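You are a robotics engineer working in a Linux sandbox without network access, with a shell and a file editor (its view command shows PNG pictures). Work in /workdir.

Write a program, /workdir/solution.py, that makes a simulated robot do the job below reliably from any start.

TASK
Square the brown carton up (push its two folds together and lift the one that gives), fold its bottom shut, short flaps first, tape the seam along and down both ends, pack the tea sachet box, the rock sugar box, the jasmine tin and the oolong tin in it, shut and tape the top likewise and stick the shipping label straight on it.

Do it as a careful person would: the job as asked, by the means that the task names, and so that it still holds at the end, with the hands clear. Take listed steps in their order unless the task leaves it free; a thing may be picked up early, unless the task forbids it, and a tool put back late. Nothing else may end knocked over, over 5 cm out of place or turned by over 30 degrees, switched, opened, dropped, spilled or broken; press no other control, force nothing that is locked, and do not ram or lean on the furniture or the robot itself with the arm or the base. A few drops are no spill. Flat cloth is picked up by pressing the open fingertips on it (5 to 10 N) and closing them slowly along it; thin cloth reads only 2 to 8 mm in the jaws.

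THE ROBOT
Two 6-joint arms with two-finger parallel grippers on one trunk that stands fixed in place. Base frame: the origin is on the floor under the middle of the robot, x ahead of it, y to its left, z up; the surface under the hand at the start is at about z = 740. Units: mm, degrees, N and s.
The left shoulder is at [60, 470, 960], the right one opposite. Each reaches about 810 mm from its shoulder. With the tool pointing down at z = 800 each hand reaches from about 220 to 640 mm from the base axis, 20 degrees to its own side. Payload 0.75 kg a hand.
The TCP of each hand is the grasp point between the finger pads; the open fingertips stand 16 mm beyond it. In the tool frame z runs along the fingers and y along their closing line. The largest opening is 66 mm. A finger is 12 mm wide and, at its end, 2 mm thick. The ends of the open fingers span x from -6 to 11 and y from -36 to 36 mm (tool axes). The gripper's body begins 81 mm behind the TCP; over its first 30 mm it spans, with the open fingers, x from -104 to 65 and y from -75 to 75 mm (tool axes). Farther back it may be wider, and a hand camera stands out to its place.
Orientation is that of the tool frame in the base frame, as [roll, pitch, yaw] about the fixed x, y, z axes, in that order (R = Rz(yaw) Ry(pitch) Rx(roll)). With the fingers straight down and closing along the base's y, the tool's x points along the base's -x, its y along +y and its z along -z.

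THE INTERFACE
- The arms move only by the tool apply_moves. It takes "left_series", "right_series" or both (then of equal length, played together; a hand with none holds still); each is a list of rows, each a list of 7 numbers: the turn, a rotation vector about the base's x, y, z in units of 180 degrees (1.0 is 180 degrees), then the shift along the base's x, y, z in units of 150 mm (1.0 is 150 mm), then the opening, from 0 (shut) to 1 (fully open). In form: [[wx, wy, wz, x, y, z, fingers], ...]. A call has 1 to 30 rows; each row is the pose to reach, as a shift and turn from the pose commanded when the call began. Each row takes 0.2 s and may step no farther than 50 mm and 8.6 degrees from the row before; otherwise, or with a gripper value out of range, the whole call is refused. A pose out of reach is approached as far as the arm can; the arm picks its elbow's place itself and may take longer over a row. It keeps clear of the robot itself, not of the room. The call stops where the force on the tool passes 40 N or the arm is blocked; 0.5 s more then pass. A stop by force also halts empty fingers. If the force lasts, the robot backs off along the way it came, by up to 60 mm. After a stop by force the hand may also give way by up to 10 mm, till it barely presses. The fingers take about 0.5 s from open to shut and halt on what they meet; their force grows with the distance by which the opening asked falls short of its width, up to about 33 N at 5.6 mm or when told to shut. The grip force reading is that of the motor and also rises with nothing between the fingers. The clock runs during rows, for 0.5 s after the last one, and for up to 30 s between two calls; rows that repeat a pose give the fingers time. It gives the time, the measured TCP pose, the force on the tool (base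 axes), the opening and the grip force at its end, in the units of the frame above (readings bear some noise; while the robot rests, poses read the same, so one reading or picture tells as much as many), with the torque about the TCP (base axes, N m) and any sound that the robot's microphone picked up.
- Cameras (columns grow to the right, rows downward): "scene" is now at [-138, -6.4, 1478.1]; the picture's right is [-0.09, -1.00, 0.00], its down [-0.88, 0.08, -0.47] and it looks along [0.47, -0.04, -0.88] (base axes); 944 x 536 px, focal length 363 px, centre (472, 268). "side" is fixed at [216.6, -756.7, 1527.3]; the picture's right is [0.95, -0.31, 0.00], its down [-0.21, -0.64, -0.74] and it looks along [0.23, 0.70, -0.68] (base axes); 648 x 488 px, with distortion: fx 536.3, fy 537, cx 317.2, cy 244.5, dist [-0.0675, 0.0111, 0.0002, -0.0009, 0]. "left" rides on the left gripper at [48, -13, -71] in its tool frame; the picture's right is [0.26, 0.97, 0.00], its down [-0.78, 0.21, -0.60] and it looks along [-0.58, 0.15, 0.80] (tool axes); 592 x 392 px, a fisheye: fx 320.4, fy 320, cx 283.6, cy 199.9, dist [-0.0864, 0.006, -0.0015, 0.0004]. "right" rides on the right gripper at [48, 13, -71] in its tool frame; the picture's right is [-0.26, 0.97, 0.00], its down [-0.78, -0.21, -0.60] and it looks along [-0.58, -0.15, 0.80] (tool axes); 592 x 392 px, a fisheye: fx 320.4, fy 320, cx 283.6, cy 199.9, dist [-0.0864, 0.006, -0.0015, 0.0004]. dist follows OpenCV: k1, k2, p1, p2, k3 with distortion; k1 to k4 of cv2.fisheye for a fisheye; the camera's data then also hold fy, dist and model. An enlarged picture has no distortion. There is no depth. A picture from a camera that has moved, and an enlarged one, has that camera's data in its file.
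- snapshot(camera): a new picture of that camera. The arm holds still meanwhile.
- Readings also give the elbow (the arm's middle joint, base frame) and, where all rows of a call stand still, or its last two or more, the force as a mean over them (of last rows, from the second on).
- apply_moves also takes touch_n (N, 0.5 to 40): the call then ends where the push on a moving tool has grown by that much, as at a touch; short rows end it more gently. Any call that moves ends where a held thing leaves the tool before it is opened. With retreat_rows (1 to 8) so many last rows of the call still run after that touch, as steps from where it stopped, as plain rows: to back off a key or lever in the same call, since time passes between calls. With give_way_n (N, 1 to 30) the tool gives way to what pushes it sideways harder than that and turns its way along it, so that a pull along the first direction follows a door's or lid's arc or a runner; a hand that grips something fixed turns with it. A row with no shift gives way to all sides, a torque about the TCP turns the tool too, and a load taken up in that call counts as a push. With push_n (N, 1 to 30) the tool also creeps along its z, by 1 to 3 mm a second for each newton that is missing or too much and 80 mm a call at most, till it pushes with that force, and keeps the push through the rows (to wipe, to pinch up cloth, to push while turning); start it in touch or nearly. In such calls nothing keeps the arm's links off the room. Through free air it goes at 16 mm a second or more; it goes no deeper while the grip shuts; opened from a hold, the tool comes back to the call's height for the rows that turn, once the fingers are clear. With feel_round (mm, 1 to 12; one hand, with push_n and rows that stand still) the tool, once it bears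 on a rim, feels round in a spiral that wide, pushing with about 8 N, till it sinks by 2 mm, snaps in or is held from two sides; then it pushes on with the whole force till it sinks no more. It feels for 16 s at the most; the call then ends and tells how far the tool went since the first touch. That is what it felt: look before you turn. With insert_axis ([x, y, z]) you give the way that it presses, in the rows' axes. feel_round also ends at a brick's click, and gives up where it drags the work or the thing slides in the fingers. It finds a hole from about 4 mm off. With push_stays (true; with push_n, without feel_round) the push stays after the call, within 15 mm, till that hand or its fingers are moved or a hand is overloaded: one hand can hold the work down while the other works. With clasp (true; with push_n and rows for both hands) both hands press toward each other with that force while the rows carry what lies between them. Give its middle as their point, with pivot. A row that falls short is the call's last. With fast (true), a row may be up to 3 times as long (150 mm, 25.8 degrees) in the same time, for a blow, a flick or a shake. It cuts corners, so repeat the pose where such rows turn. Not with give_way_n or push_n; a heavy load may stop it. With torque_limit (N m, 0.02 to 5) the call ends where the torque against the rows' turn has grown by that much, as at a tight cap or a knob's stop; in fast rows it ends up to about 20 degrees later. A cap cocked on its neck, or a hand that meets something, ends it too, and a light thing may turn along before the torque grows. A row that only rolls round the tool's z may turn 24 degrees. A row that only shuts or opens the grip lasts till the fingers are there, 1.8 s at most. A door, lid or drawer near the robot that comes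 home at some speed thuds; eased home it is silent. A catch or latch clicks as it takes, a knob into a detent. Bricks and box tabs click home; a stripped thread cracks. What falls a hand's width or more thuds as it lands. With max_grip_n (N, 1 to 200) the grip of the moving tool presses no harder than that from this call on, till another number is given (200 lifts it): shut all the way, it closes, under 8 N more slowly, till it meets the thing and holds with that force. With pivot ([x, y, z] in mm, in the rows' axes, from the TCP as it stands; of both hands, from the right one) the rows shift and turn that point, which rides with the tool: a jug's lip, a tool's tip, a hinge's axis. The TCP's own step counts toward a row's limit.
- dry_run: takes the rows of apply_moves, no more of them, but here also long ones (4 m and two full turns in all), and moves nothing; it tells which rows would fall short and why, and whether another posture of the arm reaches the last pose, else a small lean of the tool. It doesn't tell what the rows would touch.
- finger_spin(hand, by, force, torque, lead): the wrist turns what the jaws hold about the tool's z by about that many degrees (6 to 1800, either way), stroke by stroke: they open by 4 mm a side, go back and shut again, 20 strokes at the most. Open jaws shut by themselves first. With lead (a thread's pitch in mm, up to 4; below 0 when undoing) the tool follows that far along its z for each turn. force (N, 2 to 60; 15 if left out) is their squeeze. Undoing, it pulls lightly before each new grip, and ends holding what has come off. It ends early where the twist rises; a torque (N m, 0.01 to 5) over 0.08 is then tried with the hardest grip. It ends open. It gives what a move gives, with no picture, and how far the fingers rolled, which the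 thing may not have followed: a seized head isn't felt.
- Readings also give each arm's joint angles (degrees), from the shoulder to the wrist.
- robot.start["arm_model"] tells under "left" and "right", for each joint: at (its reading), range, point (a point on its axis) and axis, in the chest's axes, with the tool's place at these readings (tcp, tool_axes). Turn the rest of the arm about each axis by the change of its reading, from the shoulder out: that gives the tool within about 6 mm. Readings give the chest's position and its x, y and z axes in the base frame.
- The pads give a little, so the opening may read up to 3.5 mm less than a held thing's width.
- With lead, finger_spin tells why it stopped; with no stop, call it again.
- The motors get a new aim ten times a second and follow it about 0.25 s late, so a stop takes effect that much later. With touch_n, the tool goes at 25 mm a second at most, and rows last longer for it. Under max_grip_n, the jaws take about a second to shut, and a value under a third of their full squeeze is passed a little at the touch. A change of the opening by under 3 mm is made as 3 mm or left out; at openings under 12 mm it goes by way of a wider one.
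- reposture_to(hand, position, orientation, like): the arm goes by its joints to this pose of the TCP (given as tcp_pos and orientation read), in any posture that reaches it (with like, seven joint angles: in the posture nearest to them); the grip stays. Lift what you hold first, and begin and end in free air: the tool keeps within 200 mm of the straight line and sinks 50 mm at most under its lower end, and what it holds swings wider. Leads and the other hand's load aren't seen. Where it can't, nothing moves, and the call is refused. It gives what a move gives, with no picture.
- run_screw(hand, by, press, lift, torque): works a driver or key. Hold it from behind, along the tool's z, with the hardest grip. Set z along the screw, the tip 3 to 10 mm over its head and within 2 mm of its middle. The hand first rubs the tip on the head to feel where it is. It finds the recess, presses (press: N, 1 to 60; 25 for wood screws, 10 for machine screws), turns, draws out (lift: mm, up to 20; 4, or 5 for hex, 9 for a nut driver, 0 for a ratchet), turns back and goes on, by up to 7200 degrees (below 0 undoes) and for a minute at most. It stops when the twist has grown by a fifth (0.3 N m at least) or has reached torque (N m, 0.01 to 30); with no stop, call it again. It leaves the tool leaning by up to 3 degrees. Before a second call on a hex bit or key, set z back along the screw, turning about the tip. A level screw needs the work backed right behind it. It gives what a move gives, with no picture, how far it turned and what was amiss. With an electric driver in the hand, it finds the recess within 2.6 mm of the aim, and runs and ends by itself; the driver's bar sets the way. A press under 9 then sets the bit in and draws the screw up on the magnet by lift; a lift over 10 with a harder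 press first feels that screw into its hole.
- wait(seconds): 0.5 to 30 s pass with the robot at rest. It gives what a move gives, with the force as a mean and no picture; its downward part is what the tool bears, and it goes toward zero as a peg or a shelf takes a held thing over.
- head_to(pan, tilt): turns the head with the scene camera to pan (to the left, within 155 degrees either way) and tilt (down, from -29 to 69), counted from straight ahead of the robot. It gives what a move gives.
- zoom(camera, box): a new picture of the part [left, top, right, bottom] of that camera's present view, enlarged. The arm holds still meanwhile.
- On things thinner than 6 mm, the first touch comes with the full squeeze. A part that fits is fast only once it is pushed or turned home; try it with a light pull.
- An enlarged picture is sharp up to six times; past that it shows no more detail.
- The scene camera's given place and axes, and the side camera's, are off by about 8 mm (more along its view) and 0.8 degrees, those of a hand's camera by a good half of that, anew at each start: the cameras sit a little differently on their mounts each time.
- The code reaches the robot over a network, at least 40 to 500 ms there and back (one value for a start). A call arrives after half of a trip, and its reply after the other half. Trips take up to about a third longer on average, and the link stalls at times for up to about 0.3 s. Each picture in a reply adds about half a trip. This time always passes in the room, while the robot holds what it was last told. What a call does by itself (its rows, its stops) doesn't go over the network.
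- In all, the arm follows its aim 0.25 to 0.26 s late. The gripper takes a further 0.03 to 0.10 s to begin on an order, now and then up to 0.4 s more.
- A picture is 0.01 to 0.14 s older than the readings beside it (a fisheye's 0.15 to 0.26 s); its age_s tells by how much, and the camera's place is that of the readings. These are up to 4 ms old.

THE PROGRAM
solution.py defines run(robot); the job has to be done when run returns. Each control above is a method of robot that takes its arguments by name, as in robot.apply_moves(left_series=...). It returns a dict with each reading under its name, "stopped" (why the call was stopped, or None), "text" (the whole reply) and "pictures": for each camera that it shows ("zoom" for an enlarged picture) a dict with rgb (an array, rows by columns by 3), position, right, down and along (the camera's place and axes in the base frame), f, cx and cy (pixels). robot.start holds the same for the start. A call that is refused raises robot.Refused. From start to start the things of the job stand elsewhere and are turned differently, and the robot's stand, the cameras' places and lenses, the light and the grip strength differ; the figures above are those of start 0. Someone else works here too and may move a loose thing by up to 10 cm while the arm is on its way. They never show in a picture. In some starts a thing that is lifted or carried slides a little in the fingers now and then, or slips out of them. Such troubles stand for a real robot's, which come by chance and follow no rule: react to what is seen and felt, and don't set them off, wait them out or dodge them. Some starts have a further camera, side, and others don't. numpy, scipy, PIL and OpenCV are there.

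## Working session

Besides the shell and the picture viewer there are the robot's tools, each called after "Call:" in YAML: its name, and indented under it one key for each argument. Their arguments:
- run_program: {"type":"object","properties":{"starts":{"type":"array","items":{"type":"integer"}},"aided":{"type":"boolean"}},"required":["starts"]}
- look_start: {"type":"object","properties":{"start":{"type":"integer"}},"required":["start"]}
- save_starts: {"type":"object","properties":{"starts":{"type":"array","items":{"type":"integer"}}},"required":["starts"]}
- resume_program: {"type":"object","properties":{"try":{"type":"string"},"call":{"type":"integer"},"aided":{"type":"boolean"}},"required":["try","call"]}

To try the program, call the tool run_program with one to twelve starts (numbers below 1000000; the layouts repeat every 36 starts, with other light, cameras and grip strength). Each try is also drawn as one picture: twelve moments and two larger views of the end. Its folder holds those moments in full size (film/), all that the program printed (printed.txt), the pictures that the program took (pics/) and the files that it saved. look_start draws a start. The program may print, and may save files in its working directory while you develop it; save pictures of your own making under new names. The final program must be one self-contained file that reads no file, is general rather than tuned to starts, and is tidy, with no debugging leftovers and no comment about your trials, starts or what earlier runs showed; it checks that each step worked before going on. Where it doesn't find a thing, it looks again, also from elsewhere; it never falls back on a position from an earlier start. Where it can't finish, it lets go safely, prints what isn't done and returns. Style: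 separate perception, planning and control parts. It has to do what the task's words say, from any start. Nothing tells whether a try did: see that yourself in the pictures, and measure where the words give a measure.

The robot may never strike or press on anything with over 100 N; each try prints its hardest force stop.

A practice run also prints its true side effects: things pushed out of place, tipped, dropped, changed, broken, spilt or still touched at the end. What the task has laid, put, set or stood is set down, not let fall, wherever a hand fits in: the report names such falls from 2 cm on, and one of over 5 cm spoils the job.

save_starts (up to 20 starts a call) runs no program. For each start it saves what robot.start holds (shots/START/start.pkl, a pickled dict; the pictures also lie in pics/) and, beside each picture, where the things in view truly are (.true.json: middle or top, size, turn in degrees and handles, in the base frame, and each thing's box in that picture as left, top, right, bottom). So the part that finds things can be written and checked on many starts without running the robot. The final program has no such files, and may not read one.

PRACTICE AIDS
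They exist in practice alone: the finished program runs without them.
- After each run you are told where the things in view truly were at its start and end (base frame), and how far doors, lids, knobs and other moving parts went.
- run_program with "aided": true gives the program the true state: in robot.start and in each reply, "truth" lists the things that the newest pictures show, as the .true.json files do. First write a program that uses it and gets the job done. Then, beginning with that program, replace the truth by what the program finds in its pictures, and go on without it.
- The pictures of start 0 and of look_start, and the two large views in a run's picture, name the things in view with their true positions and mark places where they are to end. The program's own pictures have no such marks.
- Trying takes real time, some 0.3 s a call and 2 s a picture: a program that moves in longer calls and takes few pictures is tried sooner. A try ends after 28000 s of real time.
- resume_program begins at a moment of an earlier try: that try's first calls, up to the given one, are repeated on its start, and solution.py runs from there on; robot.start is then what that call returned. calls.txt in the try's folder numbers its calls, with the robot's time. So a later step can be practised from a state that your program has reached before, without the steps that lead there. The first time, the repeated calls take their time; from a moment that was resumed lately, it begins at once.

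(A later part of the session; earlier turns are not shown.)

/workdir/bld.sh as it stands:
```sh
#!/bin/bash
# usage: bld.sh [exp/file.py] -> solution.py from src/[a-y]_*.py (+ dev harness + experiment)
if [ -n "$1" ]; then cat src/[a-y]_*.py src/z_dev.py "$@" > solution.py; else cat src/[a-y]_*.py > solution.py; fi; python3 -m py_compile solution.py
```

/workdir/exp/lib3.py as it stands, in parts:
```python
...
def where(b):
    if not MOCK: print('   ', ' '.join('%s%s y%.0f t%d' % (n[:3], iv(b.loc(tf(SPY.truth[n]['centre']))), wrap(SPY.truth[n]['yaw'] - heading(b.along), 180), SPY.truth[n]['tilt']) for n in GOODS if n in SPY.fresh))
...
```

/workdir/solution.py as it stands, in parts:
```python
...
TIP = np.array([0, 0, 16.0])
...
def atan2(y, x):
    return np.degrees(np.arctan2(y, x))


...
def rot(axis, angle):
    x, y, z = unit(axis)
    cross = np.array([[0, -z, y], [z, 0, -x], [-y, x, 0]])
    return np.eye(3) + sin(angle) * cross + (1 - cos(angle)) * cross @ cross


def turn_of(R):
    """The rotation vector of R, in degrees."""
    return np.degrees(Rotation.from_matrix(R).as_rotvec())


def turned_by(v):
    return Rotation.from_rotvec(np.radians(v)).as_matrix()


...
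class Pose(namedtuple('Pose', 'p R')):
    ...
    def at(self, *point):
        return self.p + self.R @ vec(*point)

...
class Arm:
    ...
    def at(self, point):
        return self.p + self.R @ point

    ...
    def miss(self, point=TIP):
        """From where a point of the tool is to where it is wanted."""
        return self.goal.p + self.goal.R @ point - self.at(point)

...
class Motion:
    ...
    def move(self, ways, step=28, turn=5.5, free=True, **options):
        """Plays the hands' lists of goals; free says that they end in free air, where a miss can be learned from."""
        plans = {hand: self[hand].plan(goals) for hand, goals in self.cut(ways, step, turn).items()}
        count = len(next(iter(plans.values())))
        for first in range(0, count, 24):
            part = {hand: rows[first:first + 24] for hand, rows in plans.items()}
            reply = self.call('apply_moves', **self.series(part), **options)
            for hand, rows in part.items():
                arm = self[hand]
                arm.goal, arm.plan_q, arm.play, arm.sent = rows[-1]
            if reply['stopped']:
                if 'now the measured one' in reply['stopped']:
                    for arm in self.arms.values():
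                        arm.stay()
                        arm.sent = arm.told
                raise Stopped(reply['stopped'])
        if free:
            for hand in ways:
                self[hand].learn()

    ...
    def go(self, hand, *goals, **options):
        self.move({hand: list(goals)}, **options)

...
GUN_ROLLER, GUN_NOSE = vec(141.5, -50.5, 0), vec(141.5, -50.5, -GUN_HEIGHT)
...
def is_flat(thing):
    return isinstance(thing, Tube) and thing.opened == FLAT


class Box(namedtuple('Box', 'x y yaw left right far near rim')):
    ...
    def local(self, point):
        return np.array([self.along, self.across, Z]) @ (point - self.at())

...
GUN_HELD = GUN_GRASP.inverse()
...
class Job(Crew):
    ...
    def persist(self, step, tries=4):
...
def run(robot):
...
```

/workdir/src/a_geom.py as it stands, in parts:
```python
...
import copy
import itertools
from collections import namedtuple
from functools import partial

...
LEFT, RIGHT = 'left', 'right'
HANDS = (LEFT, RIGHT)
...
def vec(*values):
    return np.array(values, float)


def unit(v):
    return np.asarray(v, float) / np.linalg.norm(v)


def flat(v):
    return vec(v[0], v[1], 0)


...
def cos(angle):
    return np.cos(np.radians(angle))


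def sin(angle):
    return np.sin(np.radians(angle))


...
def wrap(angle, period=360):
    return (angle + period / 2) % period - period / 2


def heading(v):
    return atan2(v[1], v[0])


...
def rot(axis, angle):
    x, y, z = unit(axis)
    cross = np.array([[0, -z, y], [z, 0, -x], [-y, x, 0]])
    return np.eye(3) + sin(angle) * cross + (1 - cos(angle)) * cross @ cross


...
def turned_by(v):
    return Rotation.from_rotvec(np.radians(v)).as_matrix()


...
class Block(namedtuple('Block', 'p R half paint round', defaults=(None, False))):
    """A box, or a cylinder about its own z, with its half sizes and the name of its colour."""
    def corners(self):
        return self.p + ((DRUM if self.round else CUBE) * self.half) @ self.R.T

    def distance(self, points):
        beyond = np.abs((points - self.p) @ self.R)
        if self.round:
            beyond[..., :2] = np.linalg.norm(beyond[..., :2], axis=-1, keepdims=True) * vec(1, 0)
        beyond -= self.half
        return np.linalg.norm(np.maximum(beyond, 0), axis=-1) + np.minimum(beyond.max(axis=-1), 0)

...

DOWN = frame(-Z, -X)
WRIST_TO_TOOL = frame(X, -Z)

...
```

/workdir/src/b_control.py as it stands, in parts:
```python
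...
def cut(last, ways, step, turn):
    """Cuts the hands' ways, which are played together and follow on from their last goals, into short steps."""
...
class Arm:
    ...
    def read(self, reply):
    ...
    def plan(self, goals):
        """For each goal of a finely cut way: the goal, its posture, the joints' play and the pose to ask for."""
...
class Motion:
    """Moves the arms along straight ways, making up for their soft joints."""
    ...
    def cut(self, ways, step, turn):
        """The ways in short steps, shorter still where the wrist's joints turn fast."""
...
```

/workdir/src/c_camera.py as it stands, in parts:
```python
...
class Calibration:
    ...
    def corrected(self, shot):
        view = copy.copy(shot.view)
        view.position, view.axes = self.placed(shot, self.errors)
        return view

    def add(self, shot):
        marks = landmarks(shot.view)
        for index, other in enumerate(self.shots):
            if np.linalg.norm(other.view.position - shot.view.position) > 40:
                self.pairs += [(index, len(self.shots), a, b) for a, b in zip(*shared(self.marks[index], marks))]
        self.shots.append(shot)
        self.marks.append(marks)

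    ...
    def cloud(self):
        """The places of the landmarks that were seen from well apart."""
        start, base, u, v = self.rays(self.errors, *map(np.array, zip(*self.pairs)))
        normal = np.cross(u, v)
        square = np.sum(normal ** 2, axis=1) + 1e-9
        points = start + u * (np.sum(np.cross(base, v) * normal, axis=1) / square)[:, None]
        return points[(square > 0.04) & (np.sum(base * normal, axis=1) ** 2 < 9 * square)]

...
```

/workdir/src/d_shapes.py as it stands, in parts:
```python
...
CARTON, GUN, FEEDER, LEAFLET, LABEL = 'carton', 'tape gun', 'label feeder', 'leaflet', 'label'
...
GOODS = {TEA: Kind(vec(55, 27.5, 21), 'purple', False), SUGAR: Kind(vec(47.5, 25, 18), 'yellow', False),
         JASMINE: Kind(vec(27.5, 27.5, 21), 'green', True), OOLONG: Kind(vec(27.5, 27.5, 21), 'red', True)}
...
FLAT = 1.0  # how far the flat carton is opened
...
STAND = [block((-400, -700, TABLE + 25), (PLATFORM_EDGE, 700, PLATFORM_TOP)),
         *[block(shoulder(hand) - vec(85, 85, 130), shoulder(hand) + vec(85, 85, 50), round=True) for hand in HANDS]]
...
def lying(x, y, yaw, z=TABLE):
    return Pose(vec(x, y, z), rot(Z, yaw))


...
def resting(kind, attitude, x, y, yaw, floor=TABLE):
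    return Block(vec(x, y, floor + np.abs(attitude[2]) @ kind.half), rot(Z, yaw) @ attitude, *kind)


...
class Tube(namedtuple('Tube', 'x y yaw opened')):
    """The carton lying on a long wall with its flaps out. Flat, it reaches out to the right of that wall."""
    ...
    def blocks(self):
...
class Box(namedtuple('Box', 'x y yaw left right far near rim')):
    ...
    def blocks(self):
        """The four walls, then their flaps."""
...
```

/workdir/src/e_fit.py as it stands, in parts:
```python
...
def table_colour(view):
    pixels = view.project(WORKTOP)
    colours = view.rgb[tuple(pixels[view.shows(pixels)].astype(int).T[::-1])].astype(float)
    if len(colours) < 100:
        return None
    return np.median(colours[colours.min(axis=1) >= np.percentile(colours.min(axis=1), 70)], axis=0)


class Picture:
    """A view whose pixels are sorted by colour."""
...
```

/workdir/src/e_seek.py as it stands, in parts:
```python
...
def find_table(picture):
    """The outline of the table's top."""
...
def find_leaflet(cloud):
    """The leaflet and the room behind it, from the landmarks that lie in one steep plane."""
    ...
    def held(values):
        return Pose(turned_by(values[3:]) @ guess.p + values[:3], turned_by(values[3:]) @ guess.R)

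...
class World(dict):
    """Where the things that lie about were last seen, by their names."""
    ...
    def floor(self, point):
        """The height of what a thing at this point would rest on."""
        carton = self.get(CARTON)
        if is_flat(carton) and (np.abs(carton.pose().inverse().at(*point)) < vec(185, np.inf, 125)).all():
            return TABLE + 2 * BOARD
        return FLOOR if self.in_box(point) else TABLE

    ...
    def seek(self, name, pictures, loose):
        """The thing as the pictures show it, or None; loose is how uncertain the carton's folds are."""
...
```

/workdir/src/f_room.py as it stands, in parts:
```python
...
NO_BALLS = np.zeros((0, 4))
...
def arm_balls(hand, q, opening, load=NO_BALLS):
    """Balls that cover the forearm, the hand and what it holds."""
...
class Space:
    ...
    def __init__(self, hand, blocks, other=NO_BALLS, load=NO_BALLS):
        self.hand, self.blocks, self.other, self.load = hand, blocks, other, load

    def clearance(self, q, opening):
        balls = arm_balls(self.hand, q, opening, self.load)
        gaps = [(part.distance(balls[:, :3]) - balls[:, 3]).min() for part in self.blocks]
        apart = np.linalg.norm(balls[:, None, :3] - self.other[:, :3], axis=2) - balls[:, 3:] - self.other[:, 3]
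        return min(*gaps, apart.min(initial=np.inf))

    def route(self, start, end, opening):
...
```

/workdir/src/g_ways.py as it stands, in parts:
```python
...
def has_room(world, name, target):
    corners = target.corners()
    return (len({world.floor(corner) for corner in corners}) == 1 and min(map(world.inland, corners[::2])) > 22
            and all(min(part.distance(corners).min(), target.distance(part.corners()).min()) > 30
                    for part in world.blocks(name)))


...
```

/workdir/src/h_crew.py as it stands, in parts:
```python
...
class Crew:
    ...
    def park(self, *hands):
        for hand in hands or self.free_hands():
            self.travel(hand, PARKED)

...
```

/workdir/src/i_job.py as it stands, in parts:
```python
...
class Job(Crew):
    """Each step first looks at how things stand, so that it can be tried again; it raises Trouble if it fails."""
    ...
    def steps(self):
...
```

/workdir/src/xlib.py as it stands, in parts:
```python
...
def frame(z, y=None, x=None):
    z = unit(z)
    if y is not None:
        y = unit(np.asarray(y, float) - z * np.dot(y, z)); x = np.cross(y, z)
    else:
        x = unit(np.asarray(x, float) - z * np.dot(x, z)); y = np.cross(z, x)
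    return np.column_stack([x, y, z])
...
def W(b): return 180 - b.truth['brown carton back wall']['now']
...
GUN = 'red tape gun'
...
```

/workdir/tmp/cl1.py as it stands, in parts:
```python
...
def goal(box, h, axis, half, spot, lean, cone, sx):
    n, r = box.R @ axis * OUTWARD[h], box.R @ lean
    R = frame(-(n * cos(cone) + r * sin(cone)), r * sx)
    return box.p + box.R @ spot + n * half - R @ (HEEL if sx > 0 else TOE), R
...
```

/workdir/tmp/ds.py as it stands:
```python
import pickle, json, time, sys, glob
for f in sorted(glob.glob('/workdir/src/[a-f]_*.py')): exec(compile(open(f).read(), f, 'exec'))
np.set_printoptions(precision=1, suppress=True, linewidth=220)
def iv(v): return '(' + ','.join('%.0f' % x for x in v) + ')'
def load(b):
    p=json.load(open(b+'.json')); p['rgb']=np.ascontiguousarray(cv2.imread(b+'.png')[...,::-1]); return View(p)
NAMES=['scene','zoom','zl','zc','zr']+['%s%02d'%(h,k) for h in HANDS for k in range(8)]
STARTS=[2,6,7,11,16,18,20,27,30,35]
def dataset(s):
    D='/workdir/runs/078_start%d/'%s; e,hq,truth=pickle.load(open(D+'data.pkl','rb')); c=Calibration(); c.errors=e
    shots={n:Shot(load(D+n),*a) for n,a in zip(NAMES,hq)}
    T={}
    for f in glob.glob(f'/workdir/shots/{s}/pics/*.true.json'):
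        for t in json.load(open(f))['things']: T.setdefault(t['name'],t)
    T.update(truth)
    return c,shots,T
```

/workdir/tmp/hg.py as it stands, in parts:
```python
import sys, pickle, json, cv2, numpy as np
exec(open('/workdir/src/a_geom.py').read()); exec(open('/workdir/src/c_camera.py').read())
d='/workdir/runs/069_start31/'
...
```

```bash
cd /workdir && mv src/xlib.py src_old/ 2>/dev/null; cp src/z_dev.py src_old/z_dev_ctx8.py; cat > tmp/worlds.py <<'E'
# builds tmp/worlds.pkl : plain data of all 36 layouts for the mock
exec(open('/workdir/tmp/ds.py').read())
out={}
for s in range(36):
    T={}
    for f in glob.glob(f'/workdir/shots/{s}/pics/*.true.json'):
        for t in json.load(open(f))['things']: T.setdefault(t['name'],t)
    leaf=None
    if s in STARTS:
        c,shots,T=dataset(s); V=c.corrected(shots['scene'])
        for x in shots.values(): c.add(x)
        leaf=tuple(find_leaflet(c.cloud()))
    else: V=load(f'/workdir/shots/{s}/pics/000_scene')
    P=Picture(V,table_colour(V)); W=World({},find_table(P))
    fe=W.seek(FEEDER,[P],0); L=T['shipping label']; d=vec(*L['centre'][:2],0)-flat(fe.p) if fe else vec(0,0,0)
    if np.linalg.norm(d)>40: d=vec(0,0,0)
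    g=W.seek(GUN,[P],0); 
    if 'red tape gun' in T: gun=(*T['red tape gun']['centre'][:2],T['red tape gun']['yaw'])
    else: gun=(*(g.p+d)[:2],heading(g.R[:,0])) if g else (430,L['centre'][1]-180,5)
    if 'brown carton' in T: t=T['brown carton']; tube=(*t['centre'][:2],t['yaw']+90)
    else:
        W[GUN]=lying(*gun,769); t=W.seek(CARTON,[P],0.1); tube=(t.x+d[0],t.y+d[1],wrap(t.yaw,180))
    out[s]=dict(table=W.table,leaf=leaf,gun=gun,tube=tube,feeder=(*L['centre'][:2],L['yaw']+90),goods={n:(*T[n]['centre'][:2],T[n]['yaw']) for n in GOODS})
    print(s,'gun',iv(gun),'' if g else 'GUESS','tube',iv(tube),'tab',W.table[:,0,1].max(),end=' | ' if s%3<2 else '\n')
pickle.dump(out,open('/workdir/tmp/worlds.pkl','wb'))
E
OMP_NUM_THREADS=1 python3 tmp/worlds.py
cat > mock.py <<'E'
"""kinematic dry run of the job with perfect perception: python3 mock.py starts(comma/all) [-v]"""
import sys, glob, pickle, time, traceback, numpy as np
for f in sorted(glob.glob('/workdir/src/[a-y]_*.py')): exec(compile(open(f).read(), f, 'exec'))
np.set_printoptions(precision=0, suppress=True, linewidth=200)
V = '-v' in sys.argv
def iv(v): return '(' + ','.join('%.0f' % x for x in v) + ')'
WORLDS = pickle.load(open('/workdir/tmp/worlds.pkl', 'rb'))
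class Refused(Exception): pass
class Robot:
    Refused = Refused
    def __init__(s): s.start = pickle.load(open('/workdir/shots/0/start.pkl', 'rb')); s.rows = s.calls = 0
    def __getattr__(s, name):
        def f(**kw):
            s.calls += 1; n = max([len(v) for k, v in kw.items() if k.endswith('_series')] or [0]); assert n <= 30; s.rows += n
            return {'stopped': None, 'text': 'heard: rip, snap'}
        return f
mv = Motion.move; JOB = None
def move(self, ways, step=28, turn=5.5, free=True, **k):
    plans = {h: self[h].plan(g) for h, g in self.cut(ways, step, turn).items()}
    for i in range(0, len(next(iter(plans.values()))), 3):
        B = {h: arm_balls(h, plans[h][i][1] if h in plans else self[h].q, plans[h][i][0].opening if h in plans else self[h].opening, JOB.loads.get(h, NO_BALLS)) for h in HANDS}
        gaps = {'arms': (np.linalg.norm(B[LEFT][:, None, :3] - B[RIGHT][:, :3], axis=2) - B[LEFT][:, 3:] - B[RIGHT][:, 3]).min()}
        A = np.vstack([B[h] for h in plans])
        for n, parts in (('stand', STAND), ('leaf', JOB.world.parts(LEAFLET)), ('feeder', JOB.world.parts(FEEDER))): gaps[n] = min((p.distance(A[:, :3]) - A[:, 3]).min() for p in parts)
        for n, g in gaps.items():
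            if g < 0 and g < JOB.tight.get((JOB.now, n), 0) and (JOB.now, n) != ('label', 'feeder'): JOB.tight[JOB.now, n] = g
    mv(self, ways, step, turn, False, **k)
    for h in ways:
        A = self[h]; A.p, A.R, A.q = A.goal.p, A.goal.R, A.plan_q; A.opening = A.goal.opening or 22
Motion.move = move
Motion.feel = lambda *a, **k: True
class Mock(Job):
    def survey(s):
        w = WORLDS[s.s]; s.park()
        s.world = World({LEAFLET: Block(*w['leaf']) if w['leaf'] else Block(vec(770, 40, 843), frame(vec(-cos(30), 0, sin(30)), Z), vec(145, 250, 60)), GUN: lying(*w['gun'], 769), FEEDER: lying(*w['feeder']), CARTON: Tube(*w['tube'], FLAT),
                         **{n: resting(GOODS[n], np.eye(3), *v) for n, v in w['goods'].items()}}, w['table'])
    def note(s, *a, **k): return True
    def close_pictures(s, *a): return []
    def wide_pictures(s): return []
    def inspect(s, *g, **k):
        if V and g: print('      carton', iv(g[0]))
        return Job.inspect(s, *g[:1], **k)
    def check_width(s, *a, **k): pass
    def gauge_gun(s): return s.held[RIGHT][1]
    def __getattr__(s, n): raise AttributeError(n)
    def put_down(s, hand, goal):
        n = s.held[hand][0]; Job.put_down(s, hand, goal)
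        if V: print('      put', hand, n, iv(s.world[n].p))
for n in dir(Job):
    if n.startswith('verify_'): setattr(Mock, n, lambda *a, **k: None)
for s in range(36) if sys.argv[1] == 'all' else map(int, sys.argv[1].split(',')):
    r = Robot(); JOB = job = Mock(r); job.s = s; job.tight = {}; job.world[FEEDER] = lying(900, 0, 0); t0 = time.time(); res = 'ok'
    for name, step in job.steps():
        job.now = step.__name__; t1 = time.time()
        try: step()
        except Trouble as e:
            tb = [f for f in traceback.extract_tb(e.__traceback__) if 'i_job' in f.filename]
            res = 'FAIL %s: %s @ %s' % (job.now, e, ' '.join('%s:%d' % (f.name, f.lineno) for f in tb)); break
        if V: print('  ', job.now, 'rows', r.rows, 'cpu %.1f' % (time.time() - t1))
    print(s, res, 'calls', r.calls, 'rows', r.rows, 'cpu %.0f' % (time.time() - t0), ' '.join('%s/%s:%.0f' % (*k, g) for k, g in job.tight.items()), flush=True)
E
OMP_NUM_THREADS=1 timeout 500 python3 mock.py 31 -v
```

```text
0 gun (440,-586,9)  tube (457,-105,-2) tab 450.0 | 1 gun (599,-564,5)  tube (515,-61,-10) tab 480.0 | 2 gun (343,-683,2)  tube (279,-59,21) tab 400.0
3 gun (430,-458,5) GUESS tube (384,23,-19) tab 600.0 | 4 gun (574,-520,-2)  tube (360,25,1) tab 550.0 | 5 gun (430,-480,5) GUESS tube (380,45,0) tab 610.0
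6 gun (523,-473,-11)  tube (348,-47,106) tab 600.0 | 7 gun (414,-491,10)  tube (380,-5,0) tab 560.0 | 8 gun (430,-562,5) GUESS tube (357,-56,10) tab 490.0
9 gun (430,-520,5) GUESS tube (325,-9,1) tab 550.0 | 10 gun (444,-506,2)  tube (408,-20,13) tab 510.0 | 11 gun (414,-391,10)  tube (380,95,0) tab 660.0
12 gun (430,-409,5) GUESS tube (445,119,7) tab 680.0 | Traceback (most recent call last):
  File "/workdir/tmp/worlds.py", line 22, in <module>
    W[GUN]=lying(*gun,769); t=W.seek(CARTON,[P],0.1); tube=(t.x+d[0],t.y+d[1],wrap(t.yaw,180))
                                                            ^^^
AttributeError: 'NoneType' object has no attribute 'x'
Traceback (most recent call last):
  File "/workdir/mock.py", line 7, in <module>
    WORLDS = pickle.load(open('/workdir/tmp/worlds.pkl', 'rb'))
                         ~~~~^^^^^^^^^^^^^^^^^^^^^^^^^^^^^^^^^
FileNotFoundError: [Errno 2] No such file or directory: '/workdir/tmp/worlds.pkl'
```

```bash
cd /workdir && sed -i 's/tube=(t.x+d\[0\],t.y+d\[1\],wrap(t.yaw,180))/tube=(t.x+d[0],t.y+d[1],wrap(t.yaw,180)) if t else (420,-60,0)/' tmp/worlds.py && OMP_NUM_THREADS=1 python3 tmp/worlds.py | tail -8; OMP_NUM_THREADS=1 timeout 400 python3 mock.py 31 -v
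```

```text
12 gun (430,-409,5) GUESS tube (445,119,7) tab 680.0 | 13 gun (430,-572,5) GUESS tube (420,-60,0) tab 530.0 | 14 gun (430,-552,15)  tube (468,-59,-6) tab 490.0
15 gun (510,-532,-0)  tube (484,-38,-8) tab 520.0 | 16 gun (440,-520,16)  tube (360,23,17) tab 560.0 | 17 gun (430,-530,5) GUESS tube (418,-48,1) tab 540.0
18 gun (496,-524,7)  tube (460,-33,-30) tab 560.0 | 19 gun (490,-502,9)  tube (430,-5,0) tab 550.0 | 20 gun (442,-514,18)  tube (302,-28,16) tab 560.0
21 gun (430,-510,5) GUESS tube (420,-60,0) tab 550.0 | 22 gun (430,-384,5) GUESS tube (400,128,3) tab 640.0 | 23 gun (430,-388,5) GUESS tube (423,153,19) tab 650.0
24 gun (430,-508,5) GUESS tube (413,4,-6) tab 560.0 | 25 gun (464,-430,10)  tube (430,45,0) tab 610.0 | 26 gun (430,-376,5) GUESS tube (345,80,25) tab 660.0
27 gun (401,-436,17)  tube (375,35,1) tab 600.0 | 28 gun (444,-524,12)  tube (435,-55,10) tab 550.0 | 29 gun (460,-551,23)  tube (444,-129,-6) tab 440.0
30 gun (474,-561,3)  tube (332,-75,-21) tab 500.0 | 31 gun (429,-392,-9)  tube (386,-51,-7) tab 560.0 | 32 gun (430,-556,5) GUESS tube (384,-48,-2) tab 500.0
33 gun (462,-545,7)  tube (423,-108,-10) tab -130.0 | 34 gun (527,-556,-6)  tube (437,-92,25) tab -80.0 | 35 gun (416,-413,-4)  tube (336,74,-19) tab 650.0
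   survey rows 77 cpu 0.4
      put left jasmine tin (380,380,763)
      put left tea sachet box (580,280,763)
      put left oolong tin (560,400,763)
   clear_table rows 479 cpu 23.1
      carton (375,0,0,1)
      carton (375,0,0,85)
   square_up rows 1029 cpu 15.8
      carton (275,0,90,0,0,0,0,917)
   stand_up rows 1330 cpu 5.6
      carton (345,-20,142,0,0,0,0,917)
      carton (345,-20,142,88,88,0,0,917)
      carton (345,-20,142,88,88,53,53,917)
   shut_bottom rows 2033 cpu 9.0
   tape rows 2663 cpu 7.0
   lay_gun_down rows 2767 cpu 0.9
      carton (340,0,90,90,90,90,90,917)
      carton (340,0,90,0,0,0,0,844)
   turn_over rows 3316 cpu 8.6
      carton (335,10,132,0,0,0,0,844)
      carton (335,10,132,0,0,-48,-48,844)
   splay rows 3765 cpu 7.1
      put left tea sachet box (352,-9,771)
      put left rock sugar box (318,29,768)
      put left jasmine tin (315,-14,771)
      put left oolong tin (355,34,771)
   pack rows 4736 cpu 11.2
      carton (365,0,135,0,0,-48,-48,844)
      carton (365,0,135,58,58,-48,-48,844)
      carton (365,0,135,88,88,47,47,844)
   shut_top rows 5569 cpu 29.1
   tape rows 6151 cpu 6.7
   lay_gun_down rows 6241 cpu 0.9
   label rows 6864 cpu 7.1
   park rows 6864 cpu 0.0
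31 ok calls 582 rows 6864 cpu 132 shut_bottom/arms:-0 splay/arms:-8 shut_top/arms:-0 label/arms:-29
```

```bash
cd /workdir && python3 - <<'E'
s=open('src/f_room.py').read()
s=s.replace('''        self.hand, self.blocks, self.other, self.load = hand, blocks, other, load

    def clearance(self, q, opening):
        balls = arm_balls(self.hand, q, opening, self.load)
        gaps = [(part.distance(balls[:, :3]) - balls[:, 3]).min() for part in self.blocks]
        apart = np.linalg.norm(balls[:, None, :3] - self.other[:, :3], axis=2) - balls[:, 3:] - self.other[:, 3]
        return min(*gaps, apart.min(initial=np.inf))
''','''        self.hand, self.blocks, self.other, self.load = hand, stacked(blocks), other, load

    def clearance(self, q, opening):
        balls = arm_balls(self.hand, q, opening, self.load)
        apart = np.linalg.norm(balls[:, None, :3] - self.other[:, :3], axis=2) - balls[:, 3:] - self.other[:, 3]
        return min((self.blocks.distance(balls[:, :3]) - balls[:, 3]).min(), apart.min(initial=np.inf))
''')
open('src/f_room.py','w').write(s)
s=open('src/a_geom.py').read()
s=s.replace('''        beyond = np.abs((points - self.p) @ self.R)
        if self.round:
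            beyond[..., :2] = np.linalg.norm(beyond[..., :2], axis=-1, keepdims=True) * vec(1, 0)
        beyond -= self.half
''','''        beyond = np.abs((points - self.p) @ self.R)
        radial = np.hypot(beyond[..., :1], beyond[..., 1:2]) * X + beyond * Z
        beyond = np.where(self.round, radial, beyond) - self.half
''')
s=s.replace('''DOWN = frame(-Z, -X)
''','''def stacked(blocks):
    """One block that stands for many, and gives a row of distances for each."""
    p, R, half, _, round = map(np.array, zip(*blocks))
    return Block(p[:, None], R, half[:, None], None, round[:, None, None])


DOWN = frame(-Z, -X)
''')
s=s.replace('''def unit(v):
    return np.asarray(v, float) / np.linalg.norm(v)
''','''def unit(v):
    return v / math.sqrt(v @ v)
''').replace("import itertools\n","import itertools\nimport math\n")
s=s.replace('''    x, y, z = unit(axis)
    cross = np.array([[0, -z, y], [z, 0, -x], [-y, x, 0]])
    return np.eye(3) + sin(angle) * cross + (1 - cos(angle)) * cross @ cross
''','''    return cv2.Rodrigues(unit(axis) * math.radians(angle))[0]
''').replace("    return Rotation.from_rotvec(np.radians(v)).as_matrix()\n","    return cv2.Rodrigues(np.radians(v))[0]\n")
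open('src/a_geom.py','w').write(s)
s=open('src/g_ways.py').read()
s=s.replace('''    corners = target.corners()
    return (len({world.floor(corner) for corner in corners}) == 1 and min(map(world.inland, corners[::2])) > 22
            and all(min(part.distance(corners).min(), target.distance(part.corners()).min()) > 30
                    for part in world.blocks(name)))
''','''    corners, others = target.corners(), world.blocks(name)
    return (min(map(world.inland, corners[::2])) > 22 and stacked(others).distance(corners).min() > 30
            and target.distance(np.vstack([part.corners() for part in others])).min() > 30
            and len({world.floor(corner) for corner in corners[::2]}) == 1)
''')
open('src/g_ways.py','w').write(s)
import pickle,numpy as np
W=pickle.load(open('tmp/worlds.pkl','rb'))
for s in (33,34): W[s]['table']=W[1]['table']
pickle.dump(W,open('tmp/worlds.pkl','wb'))
E
OMP_NUM_THREADS=1 timeout 400 python3 -m cProfile -s cumtime mock.py 31 | head -48 | cut -c1-150 | grep -v '^$' | awk 'NR<3 || /src|numeric|linalg/' | sed 's#/workdir/src/##' | head -30
```

```text
31 ok calls 582 rows 6864 cpu 88 shut_bottom/arms:-0 splay/arms:-8 shut_top/arms:-0 label/arms:-29
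         23255906 function calls (23207715 primitive calls) in 88.939 seconds
    65994    2.747    0.000    8.442    0.000 numeric.py:1556(cross)
```

```bash
cd /workdir && OMP_NUM_THREADS=1 timeout 400 python3 -m cProfile -s cumtime mock.py 31 | head -44 | tail -34 | awk '{print $1,$2,$4,$6}' | column -c 200
```

```text
bash: column: command not found
```

```bash
cd /workdir && (OMP_NUM_THREADS=1 timeout 400 python3 -m cProfile -s cumtime mock.py 31 | head -44 | tail -32 | awk '{printf "%s %s %s | ", $1,$4,$6}') ; cat > src/z_dev.py <<'E'


# ---------------------------------------------------------------- dev harness
import sys, pickle, glob, json, os, time, traceback
np.set_printoptions(precision=1, suppress=True, linewidth=200)
def iv(v): return '(' + ','.join('%.0f' % x for x in v) + ')'
class Spy:
    """wraps the robot: counts calls, keeps the truth"""
    def __init__(s, robot, n=0):
        s.r = robot; s.start = robot.start; s.Refused = robot.Refused; s.n = n; s.last = robot.start; s.truth = {}; s.fresh = set(); s.tf = (0, np.zeros(3)); s.note(robot.start)
    def note(s, r):
        if 'truth' in r:
            s.fresh = {t['name'] for t in r['truth']}; s.truth.update({t['name']: t for t in r['truth']})
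    def __getattr__(s, name):
        def f(**kw):
            try: r = getattr(s.r, name)(**kw)
            except s.Refused as e: print('   !! [%d] REFUSED %s %s' % (s.n, name, str(e)[:200])); raise
            s.n += 1; s.last = r; s.note(r)
            for l in r.get('text', '').split('\n'):
                if l.strip() and not 'joints allow' in l and not l.startswith(('time_s', 'left_', 'right_', 'chest', 'head pan', 'stopped in', 'truth', 'stops so far', 'heard: rip')) and name in ('apply_moves', 'wait'): print('   !! [%d]' % s.n, l[:200])
            if r.get('stopped'): print('   !! [%d] STOP' % s.n, str(r['stopped'])[:110])
            return r
        return f
SPY = JOB = None
def angs():
    return ' '.join(sorted(''.join(w[0] for w in n.split()[2:]).upper() + ':%.0f' % t['now'] for n, t in SPY.truth.items() if 'now' in t and n in SPY.fresh and 'carton' in n))
def tf(p): return rot(Z, SPY.tf[0]) @ vec(*p) + SPY.tf[1]
TRUE = {GUN: 'red tape gun', FEEDER: 'shipping label', CARTON: 'brown carton'}
def versus(name, thing):
    t = SPY.truth.get(TRUE.get(name, name))
    if not t or TRUE.get(name, name) not in SPY.fresh: return angs() if name == CARTON else ''
    c, yaw = tf(t['centre']), t['yaw'] + SPY.tf[0]
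    if isinstance(thing, Box):
        l = thing.local(c); return 'err%s y%.1f %s' % (iv((l[0], l[1] - 76.75 * np.sign(l[1]))), wrap(yaw - thing.yaw, 180), angs())
    if isinstance(thing, Tube): return 'err%s y%.1f %s' % (iv(c[:2] - thing[:2]), wrap(yaw + 90 - thing.yaw), angs()[:14] if not is_flat(thing) else '')
    return 'err%s y%.0f t%d' % (iv((c - thing.p)[:2 if name == FEEDER else 3]), 0 if 'tin' in name else wrap(yaw - heading(thing.R[:, 0]), 90), t['tilt'])
def short(thing): return iv(thing) if isinstance(thing, (Box, Tube)) else iv(thing.p) + ('TIP' if abs(thing.R[2, 2]) < .9 else '')
LASTFIT = [None]
_sound = sound
def sound(found, length):
    LASTFIT[0] = found; return _sound(found, length)
def fitq(): f = LASTFIT[0]; return '%.2f/%d' % (f.share, f.length) if f else '-'
VERB = set()
def wrapm(cls, name, after):
    old = getattr(cls, name)
    def new(self, *a, **k):
        r = old(self, *a, **k); after(self, r, *a, **k); return r
    new.__name__ = name; setattr(cls, name, new)
def _note(self, r, name, pictures, *a):
    v = versus(name, self.world[name]) if r else ''
    big = r and name != CARTON and v and max(abs(float(x)) for x in v[4:v.index(')')].split(',')) > 4
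    if not r or big or name == CARTON or 'see' in VERB: print('  [%d] see %s %s %s n%d %s' % (SPY.n, name[:9], short(self.world[name]) if r else 'NONE', fitq(), len(pictures), v))
wrapm(Crew, 'note', _note)
def rep(m, tag='', hands=HANDS):
    print('  [%d] %s' % (SPY.n, tag) + ''.join(' | %s p%s miss%s r%.0f F%s w%.1f' % (h[0], iv(k.at(TIP)), iv(k.miss(k.goal.point)), np.linalg.norm(turn_of(k.goal.R @ k.R.T)), iv(k.force), k.opening) for h in hands for k in [m[h]]))
def _move(self, r, ways, *a, **k):
    f = sys._getframe(2); names = []
    while f: names.append(f.f_code.co_name); f = f.f_back
    mine = [n for n in names if hasattr(Job, n)]
    if mine and mine[0] in VERB: rep(self, mine[0], list(ways))
wrapm(Motion, 'move', _move)
def _gauge(self, held):
    k = self.motion[RIGHT]; t = SPY.truth.get('red tape gun'); o = ''
    if t and 'red tape gun' in SPY.fresh:
        c = tf(t['centre']); d = unit(tf(t['handles'][0]) - c); R0 = k.R @ held.R
        def res(v):
            R = turned_by(v) @ R0; x = R[:, 0]
            return np.r_[(R @ unit(vec(-93.5, -17.8, 0)) - d) * 57 / 0.5, (np.degrees(np.arccos(R[2, 2])) - t['tilt']) / 0.35, wrap(heading(x) - t['yaw'] - SPY.tf[0]) * np.hypot(x[0], x[1]) / 0.35, v / 8]
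        v = optimize.least_squares(res, np.zeros(3)).x; o = 'true roller err%s turn%s' % (iv(k.R.T @ (c + turned_by(v) @ R0 @ GUN_ROLLER - k.at(held.at(*GUN_ROLLER)))), iv(k.R.T @ v))
    print('  [%d] gauge p%s turn%s %s %s' % (SPY.n, iv(held.p - GUN_HELD.p), iv(turn_of(held.R @ GUN_HELD.R.T)), fitq(), o))
wrapm(Job, 'gauge_gun', _gauge)
def _survey(self, r):
    P = [(vec(*(t[:2] if n == CARTON else t.p[:2])), vec(*SPY.truth[TRUE.get(n, n)]['centre'][:2])) for n, t in self.world.items() if TRUE.get(n, n) in SPY.truth and n != LEAFLET]
    if len(P) > 3:
        A, B = map(np.array, zip(*P)); a, b = A - A.mean(0), B - B.mean(0); th = atan2(np.sum(b[:, 0] * a[:, 1] - b[:, 1] * a[:, 0]), np.sum(a * b))
        SPY.tf = th, flat(A.mean(0) - rot(Z, th)[:2, :2] @ B.mean(0))
    c = self.sight.calibration; c.shots, c.marks, c.pairs = [], [], []
wrapm(Crew, 'survey', _survey)
_withdraw = Job.withdraw
def withdraw(self):
    e = sys.exc_info()[1]
    if e: print('  [%d] TROUBLE %s @ %s' % (SPY.n, str(e)[:100], ' '.join('%s:%d' % (f.name, f.lineno) for f in traceback.extract_tb(e.__traceback__) if hasattr(Job, f.name)))); rep(self.motion)
    _withdraw(self)
Job.withdraw = withdraw
def savepic(name, v): cv2.imwrite(name + '.png', v.rgb[..., ::-1])
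class _Pk(pickle.Pickler):
    def persistent_id(s, o):
        if isinstance(o, Spy): return ('spy',)
        if isinstance(o, type) and globals().get(o.__name__) is o and o.__module__ == __name__: return ('cls', o.__name__)
    def reducer_override(s, o):
        c = type(o)
        if globals().get(c.__name__) is c and c.__module__ == __name__ and not isinstance(o, Spy):
            if isinstance(o, tuple): return c, tuple(o)
            if isinstance(o, dict): return c, (dict(o), o.table)
            return object.__new__, (c,), o.__dict__
        return NotImplemented
class _Up(pickle.Unpickler):
    def persistent_load(s, i): return SPY if i[0] == 'spy' else globals()[i[1]]
def keep(index):
    _Pk(open('ck%d.pkl' % SPY.n, 'wb')).dump((JOB, index, SPY.truth, SPY.tf))
def begin(robot, src=None):
    global SPY, JOB
    sys.stdout = open('log.txt', 'w', buffering=1); SPY = Spy(robot, src[1] if src else 0); index = 0
    if src:
        fs = glob.glob('/workdir/runs/%03d_%s/ck%d.pkl' % (src[0], src[2] if len(src) > 2 else '*', src[1]))
        JOB, index, truth, SPY.tf = _Up(open(fs[0], 'rb')).load(); truth.update(SPY.truth); SPY.truth = truth
    else: JOB = Job(SPY)
    return index
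def play(robot, src=None, last=99, verb='', tries=4):
    VERB.update(verb.split()); first = begin(robot, src)
    for index, (name, step) in list(enumerate(JOB.steps()))[first:last + 1]:
        t0 = time.process_time()
        try: JOB.persist(step, tries)
        except Trouble as e: print('GAVE UP', name, e); return False
        except Exception: traceback.print_exc(file=sys.stdout); return False
        keep(index + 1); print('== %d %s done, ck %d, t %.0f cpu %.0f' % (index, name, SPY.n, SPY.last.get('time_s', 0), time.process_time() - t0))
    return True
E
cat > go.sh <<'E'
#!/bin/bash
# usage: go.sh "args of play"  -> dev solution.py
echo "def run(robot): play(robot, $1)" > tmp/run.py; ./bld.sh tmp/run.py
E
chmod +x go.sh; ./go.sh "last=3, verb='push_folds drag_into_place raise_fold', tries=2"
```

```text
37 27.882 f_room.py:133(choose) | 721 26.163 f_room.py:121(rate) | 26 25.133 h_crew.py:135(approach) | 7 22.499 i_job.py:212(bring_box) | 906 21.357 b_control.py:104(plan) | 1 20.808 i_job.py:356(shut_top) | 24453 20.424 f_room.py:44(clearance) | 408 20.258 b_control.py:180(move) | 58402 19.121 a_geom.py:198(next_posture) | 1713 17.564 f_room.py:95(tracks) | 1537 17.206 b_control.py:44(cut) | 59123 17.161 a_geom.py:180(postures) | 38 16.738 h_crew.py:37(park) | 63485 16.182 a_geom.py:166(arm_chain) | 14540 15.388 b_control.py:100(aim) | 58014 15.025 a_geom.py:92(turn_of) | 29415 14.426 f_room.py:17(arm_balls) | 816 14.058 b_control.py:155(cut) | 27 13.989 mock.py:40(inspect) | 27 13.988 h_crew.py:123(inspect) | 506812 13.426 a_geom.py:88(rot) | 84 12.629 f_room.py:49(route) | 2 12.495 i_job.py:113(square_up) | 465 12.318 f_room.py:57(advance) | 12943 12.222 f_room.py:53(free) | 120926/108341 11.655 {built-in | 14540 11.439 b_control.py:25(joint_lead) | 33575 10.729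 b_control.py:38(between) | 2 10.521 i_job.py:412(tape) | 1 9.978 i_job.py:124(drag_into_place) | 271 8.984 b_control.py:242(go) | 65994 8.978 numeric.py:1556(cross) | 
```

Call:
run_program:
  starts: [27]
  aided: true

```text
start 27: the program ran to its end; ended at 535 s after 236 calls; force stops 0; side effects: none; picture: runs/079_start27/film.png
truly, at the start (base frame, mm): brown carton middle [375.0, 35.0, 742.0], turned -89.0 degrees; tea sachet box middle [420.0, 408.0, 761.0], turned 91.0 degrees; brown carton inside top [330.0, 34.0, 818.0], turned -89.0 degrees; rock sugar box middle [558.0, 378.0, 758.0], turned -176.0 degrees; jasmine tin middle [532.0, 218.0, 761.0], turned -118.0 degrees; oolong tin middle [421.0, 253.0, 761.0], turned -61.0 degrees; shipping label middle [642.0, -268.0, 815.0], turned -106.0 degrees; brown carton front bottom flap middle [286.0, 34.0, 742.0], turned to 0.0 degrees (shut 90.0, open 0.0); brown carton left bottom flap middle [289.0, 69.0, 748.0], turned to 0.0 degrees (shut 90.0, open 0.0); brown carton back bottom flap middle [288.0, -116.0, 751.0], turned to 0.0 degrees (shut 90.0, open 0.0); brown carton left wall middle [374.0, 70.0, 748.0], turned to 2.0 degrees (shut 90.0, open 0.0); brown carton back wall middle [377.0, -115.0, 751.0], turned to 178.0 degrees (shut 90.0, open 0.0); brown carton front top flap middle [464.0, 36.0, 742.0], turned to 0.0 degrees (shut 90.0, open 0.0); brown carton left top flap middle [459.0, 71.0, 748.0], turned to 0.0 degrees (shut 90.0, open 0.0); brown carton back top flap middle [466.0, -114.0, 751.0], turned to 0.0 degrees (shut 90.0, open 0.0)
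truly, at the end (base frame, mm): brown carton middle [198.0, 5.0, 866.0], turned -89.0 degrees; tea sachet box middle [420.0, 408.0, 761.0], turned 91.0 degrees; brown carton inside top [274.0, 6.0, 911.0], turned -89.0 degrees; rock sugar box middle [558.0, 378.0, 758.0], turned -176.0 degrees; jasmine tin middle [532.0, 218.0, 761.0], turned -118.0 degrees; oolong tin middle [457.0, 279.0, 761.0], turned -56.0 degrees; shipping label middle [642.0, -268.0, 815.0], turned -106.0 degrees; red tape gun middle [401.0, -436.0, 769.0], turned 17.0 degrees; brown carton right bottom flap middle [275.0, -110.0, 951.0], turned to 0.6 degrees (shut 90.0, open 0.0); brown carton left bottom flap middle [273.0, 114.0, 951.0], turned to -0.4 degrees (shut 90.0, open 0.0); brown carton right wall middle [276.0, -110.0, 866.0], turned to 86.8 degrees (shut 90.0, open 0.0); brown carton left wall middle [273.0, 113.0, 866.0], turned to 86.8 degrees (shut 90.0, open 0.0)
truly, parts that move: brown carton front bottom flap turns from 90 (shut) to 0 (open) degrees: 0 at the start, 0 to 0.8 on the way, 0.8 at the end; brown carton left bottom flap turns from 90 (shut) to 0 (open) degrees: 0 at the start, -0.5 to 3.5 on the way, -0.4 at the end; brown carton back bottom flap turns from 90 (shut) to 0 (open) degrees: 0 at the start, -0.8 to 0 on the way, -0.8 at the end; brown carton left wall turns from 90 (shut) to 0 (open) degrees: 2 at the start, 2 to 135 on the way, 86.8 at the end; brown carton back wall turns from 90 (shut) to 0 (open) degrees: 178 at the start, 45 to 178 on the way, 93.2 at the end; brown carton front top flap turns from 90 (shut) to 0 (open) degrees: 0 at the start, 0 to 0.1 on the way, 0.1 at the end; brown carton left top flap turns from 90 (shut) to 0 (open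) degrees: 0 at the start, 0 to 0 on the way, 0 at the end; brown carton back top flap turns from 90 (shut) to 0 (open) degrees: 0 at the start, -0.5 to 0 on the way, -0.5 at the end
```

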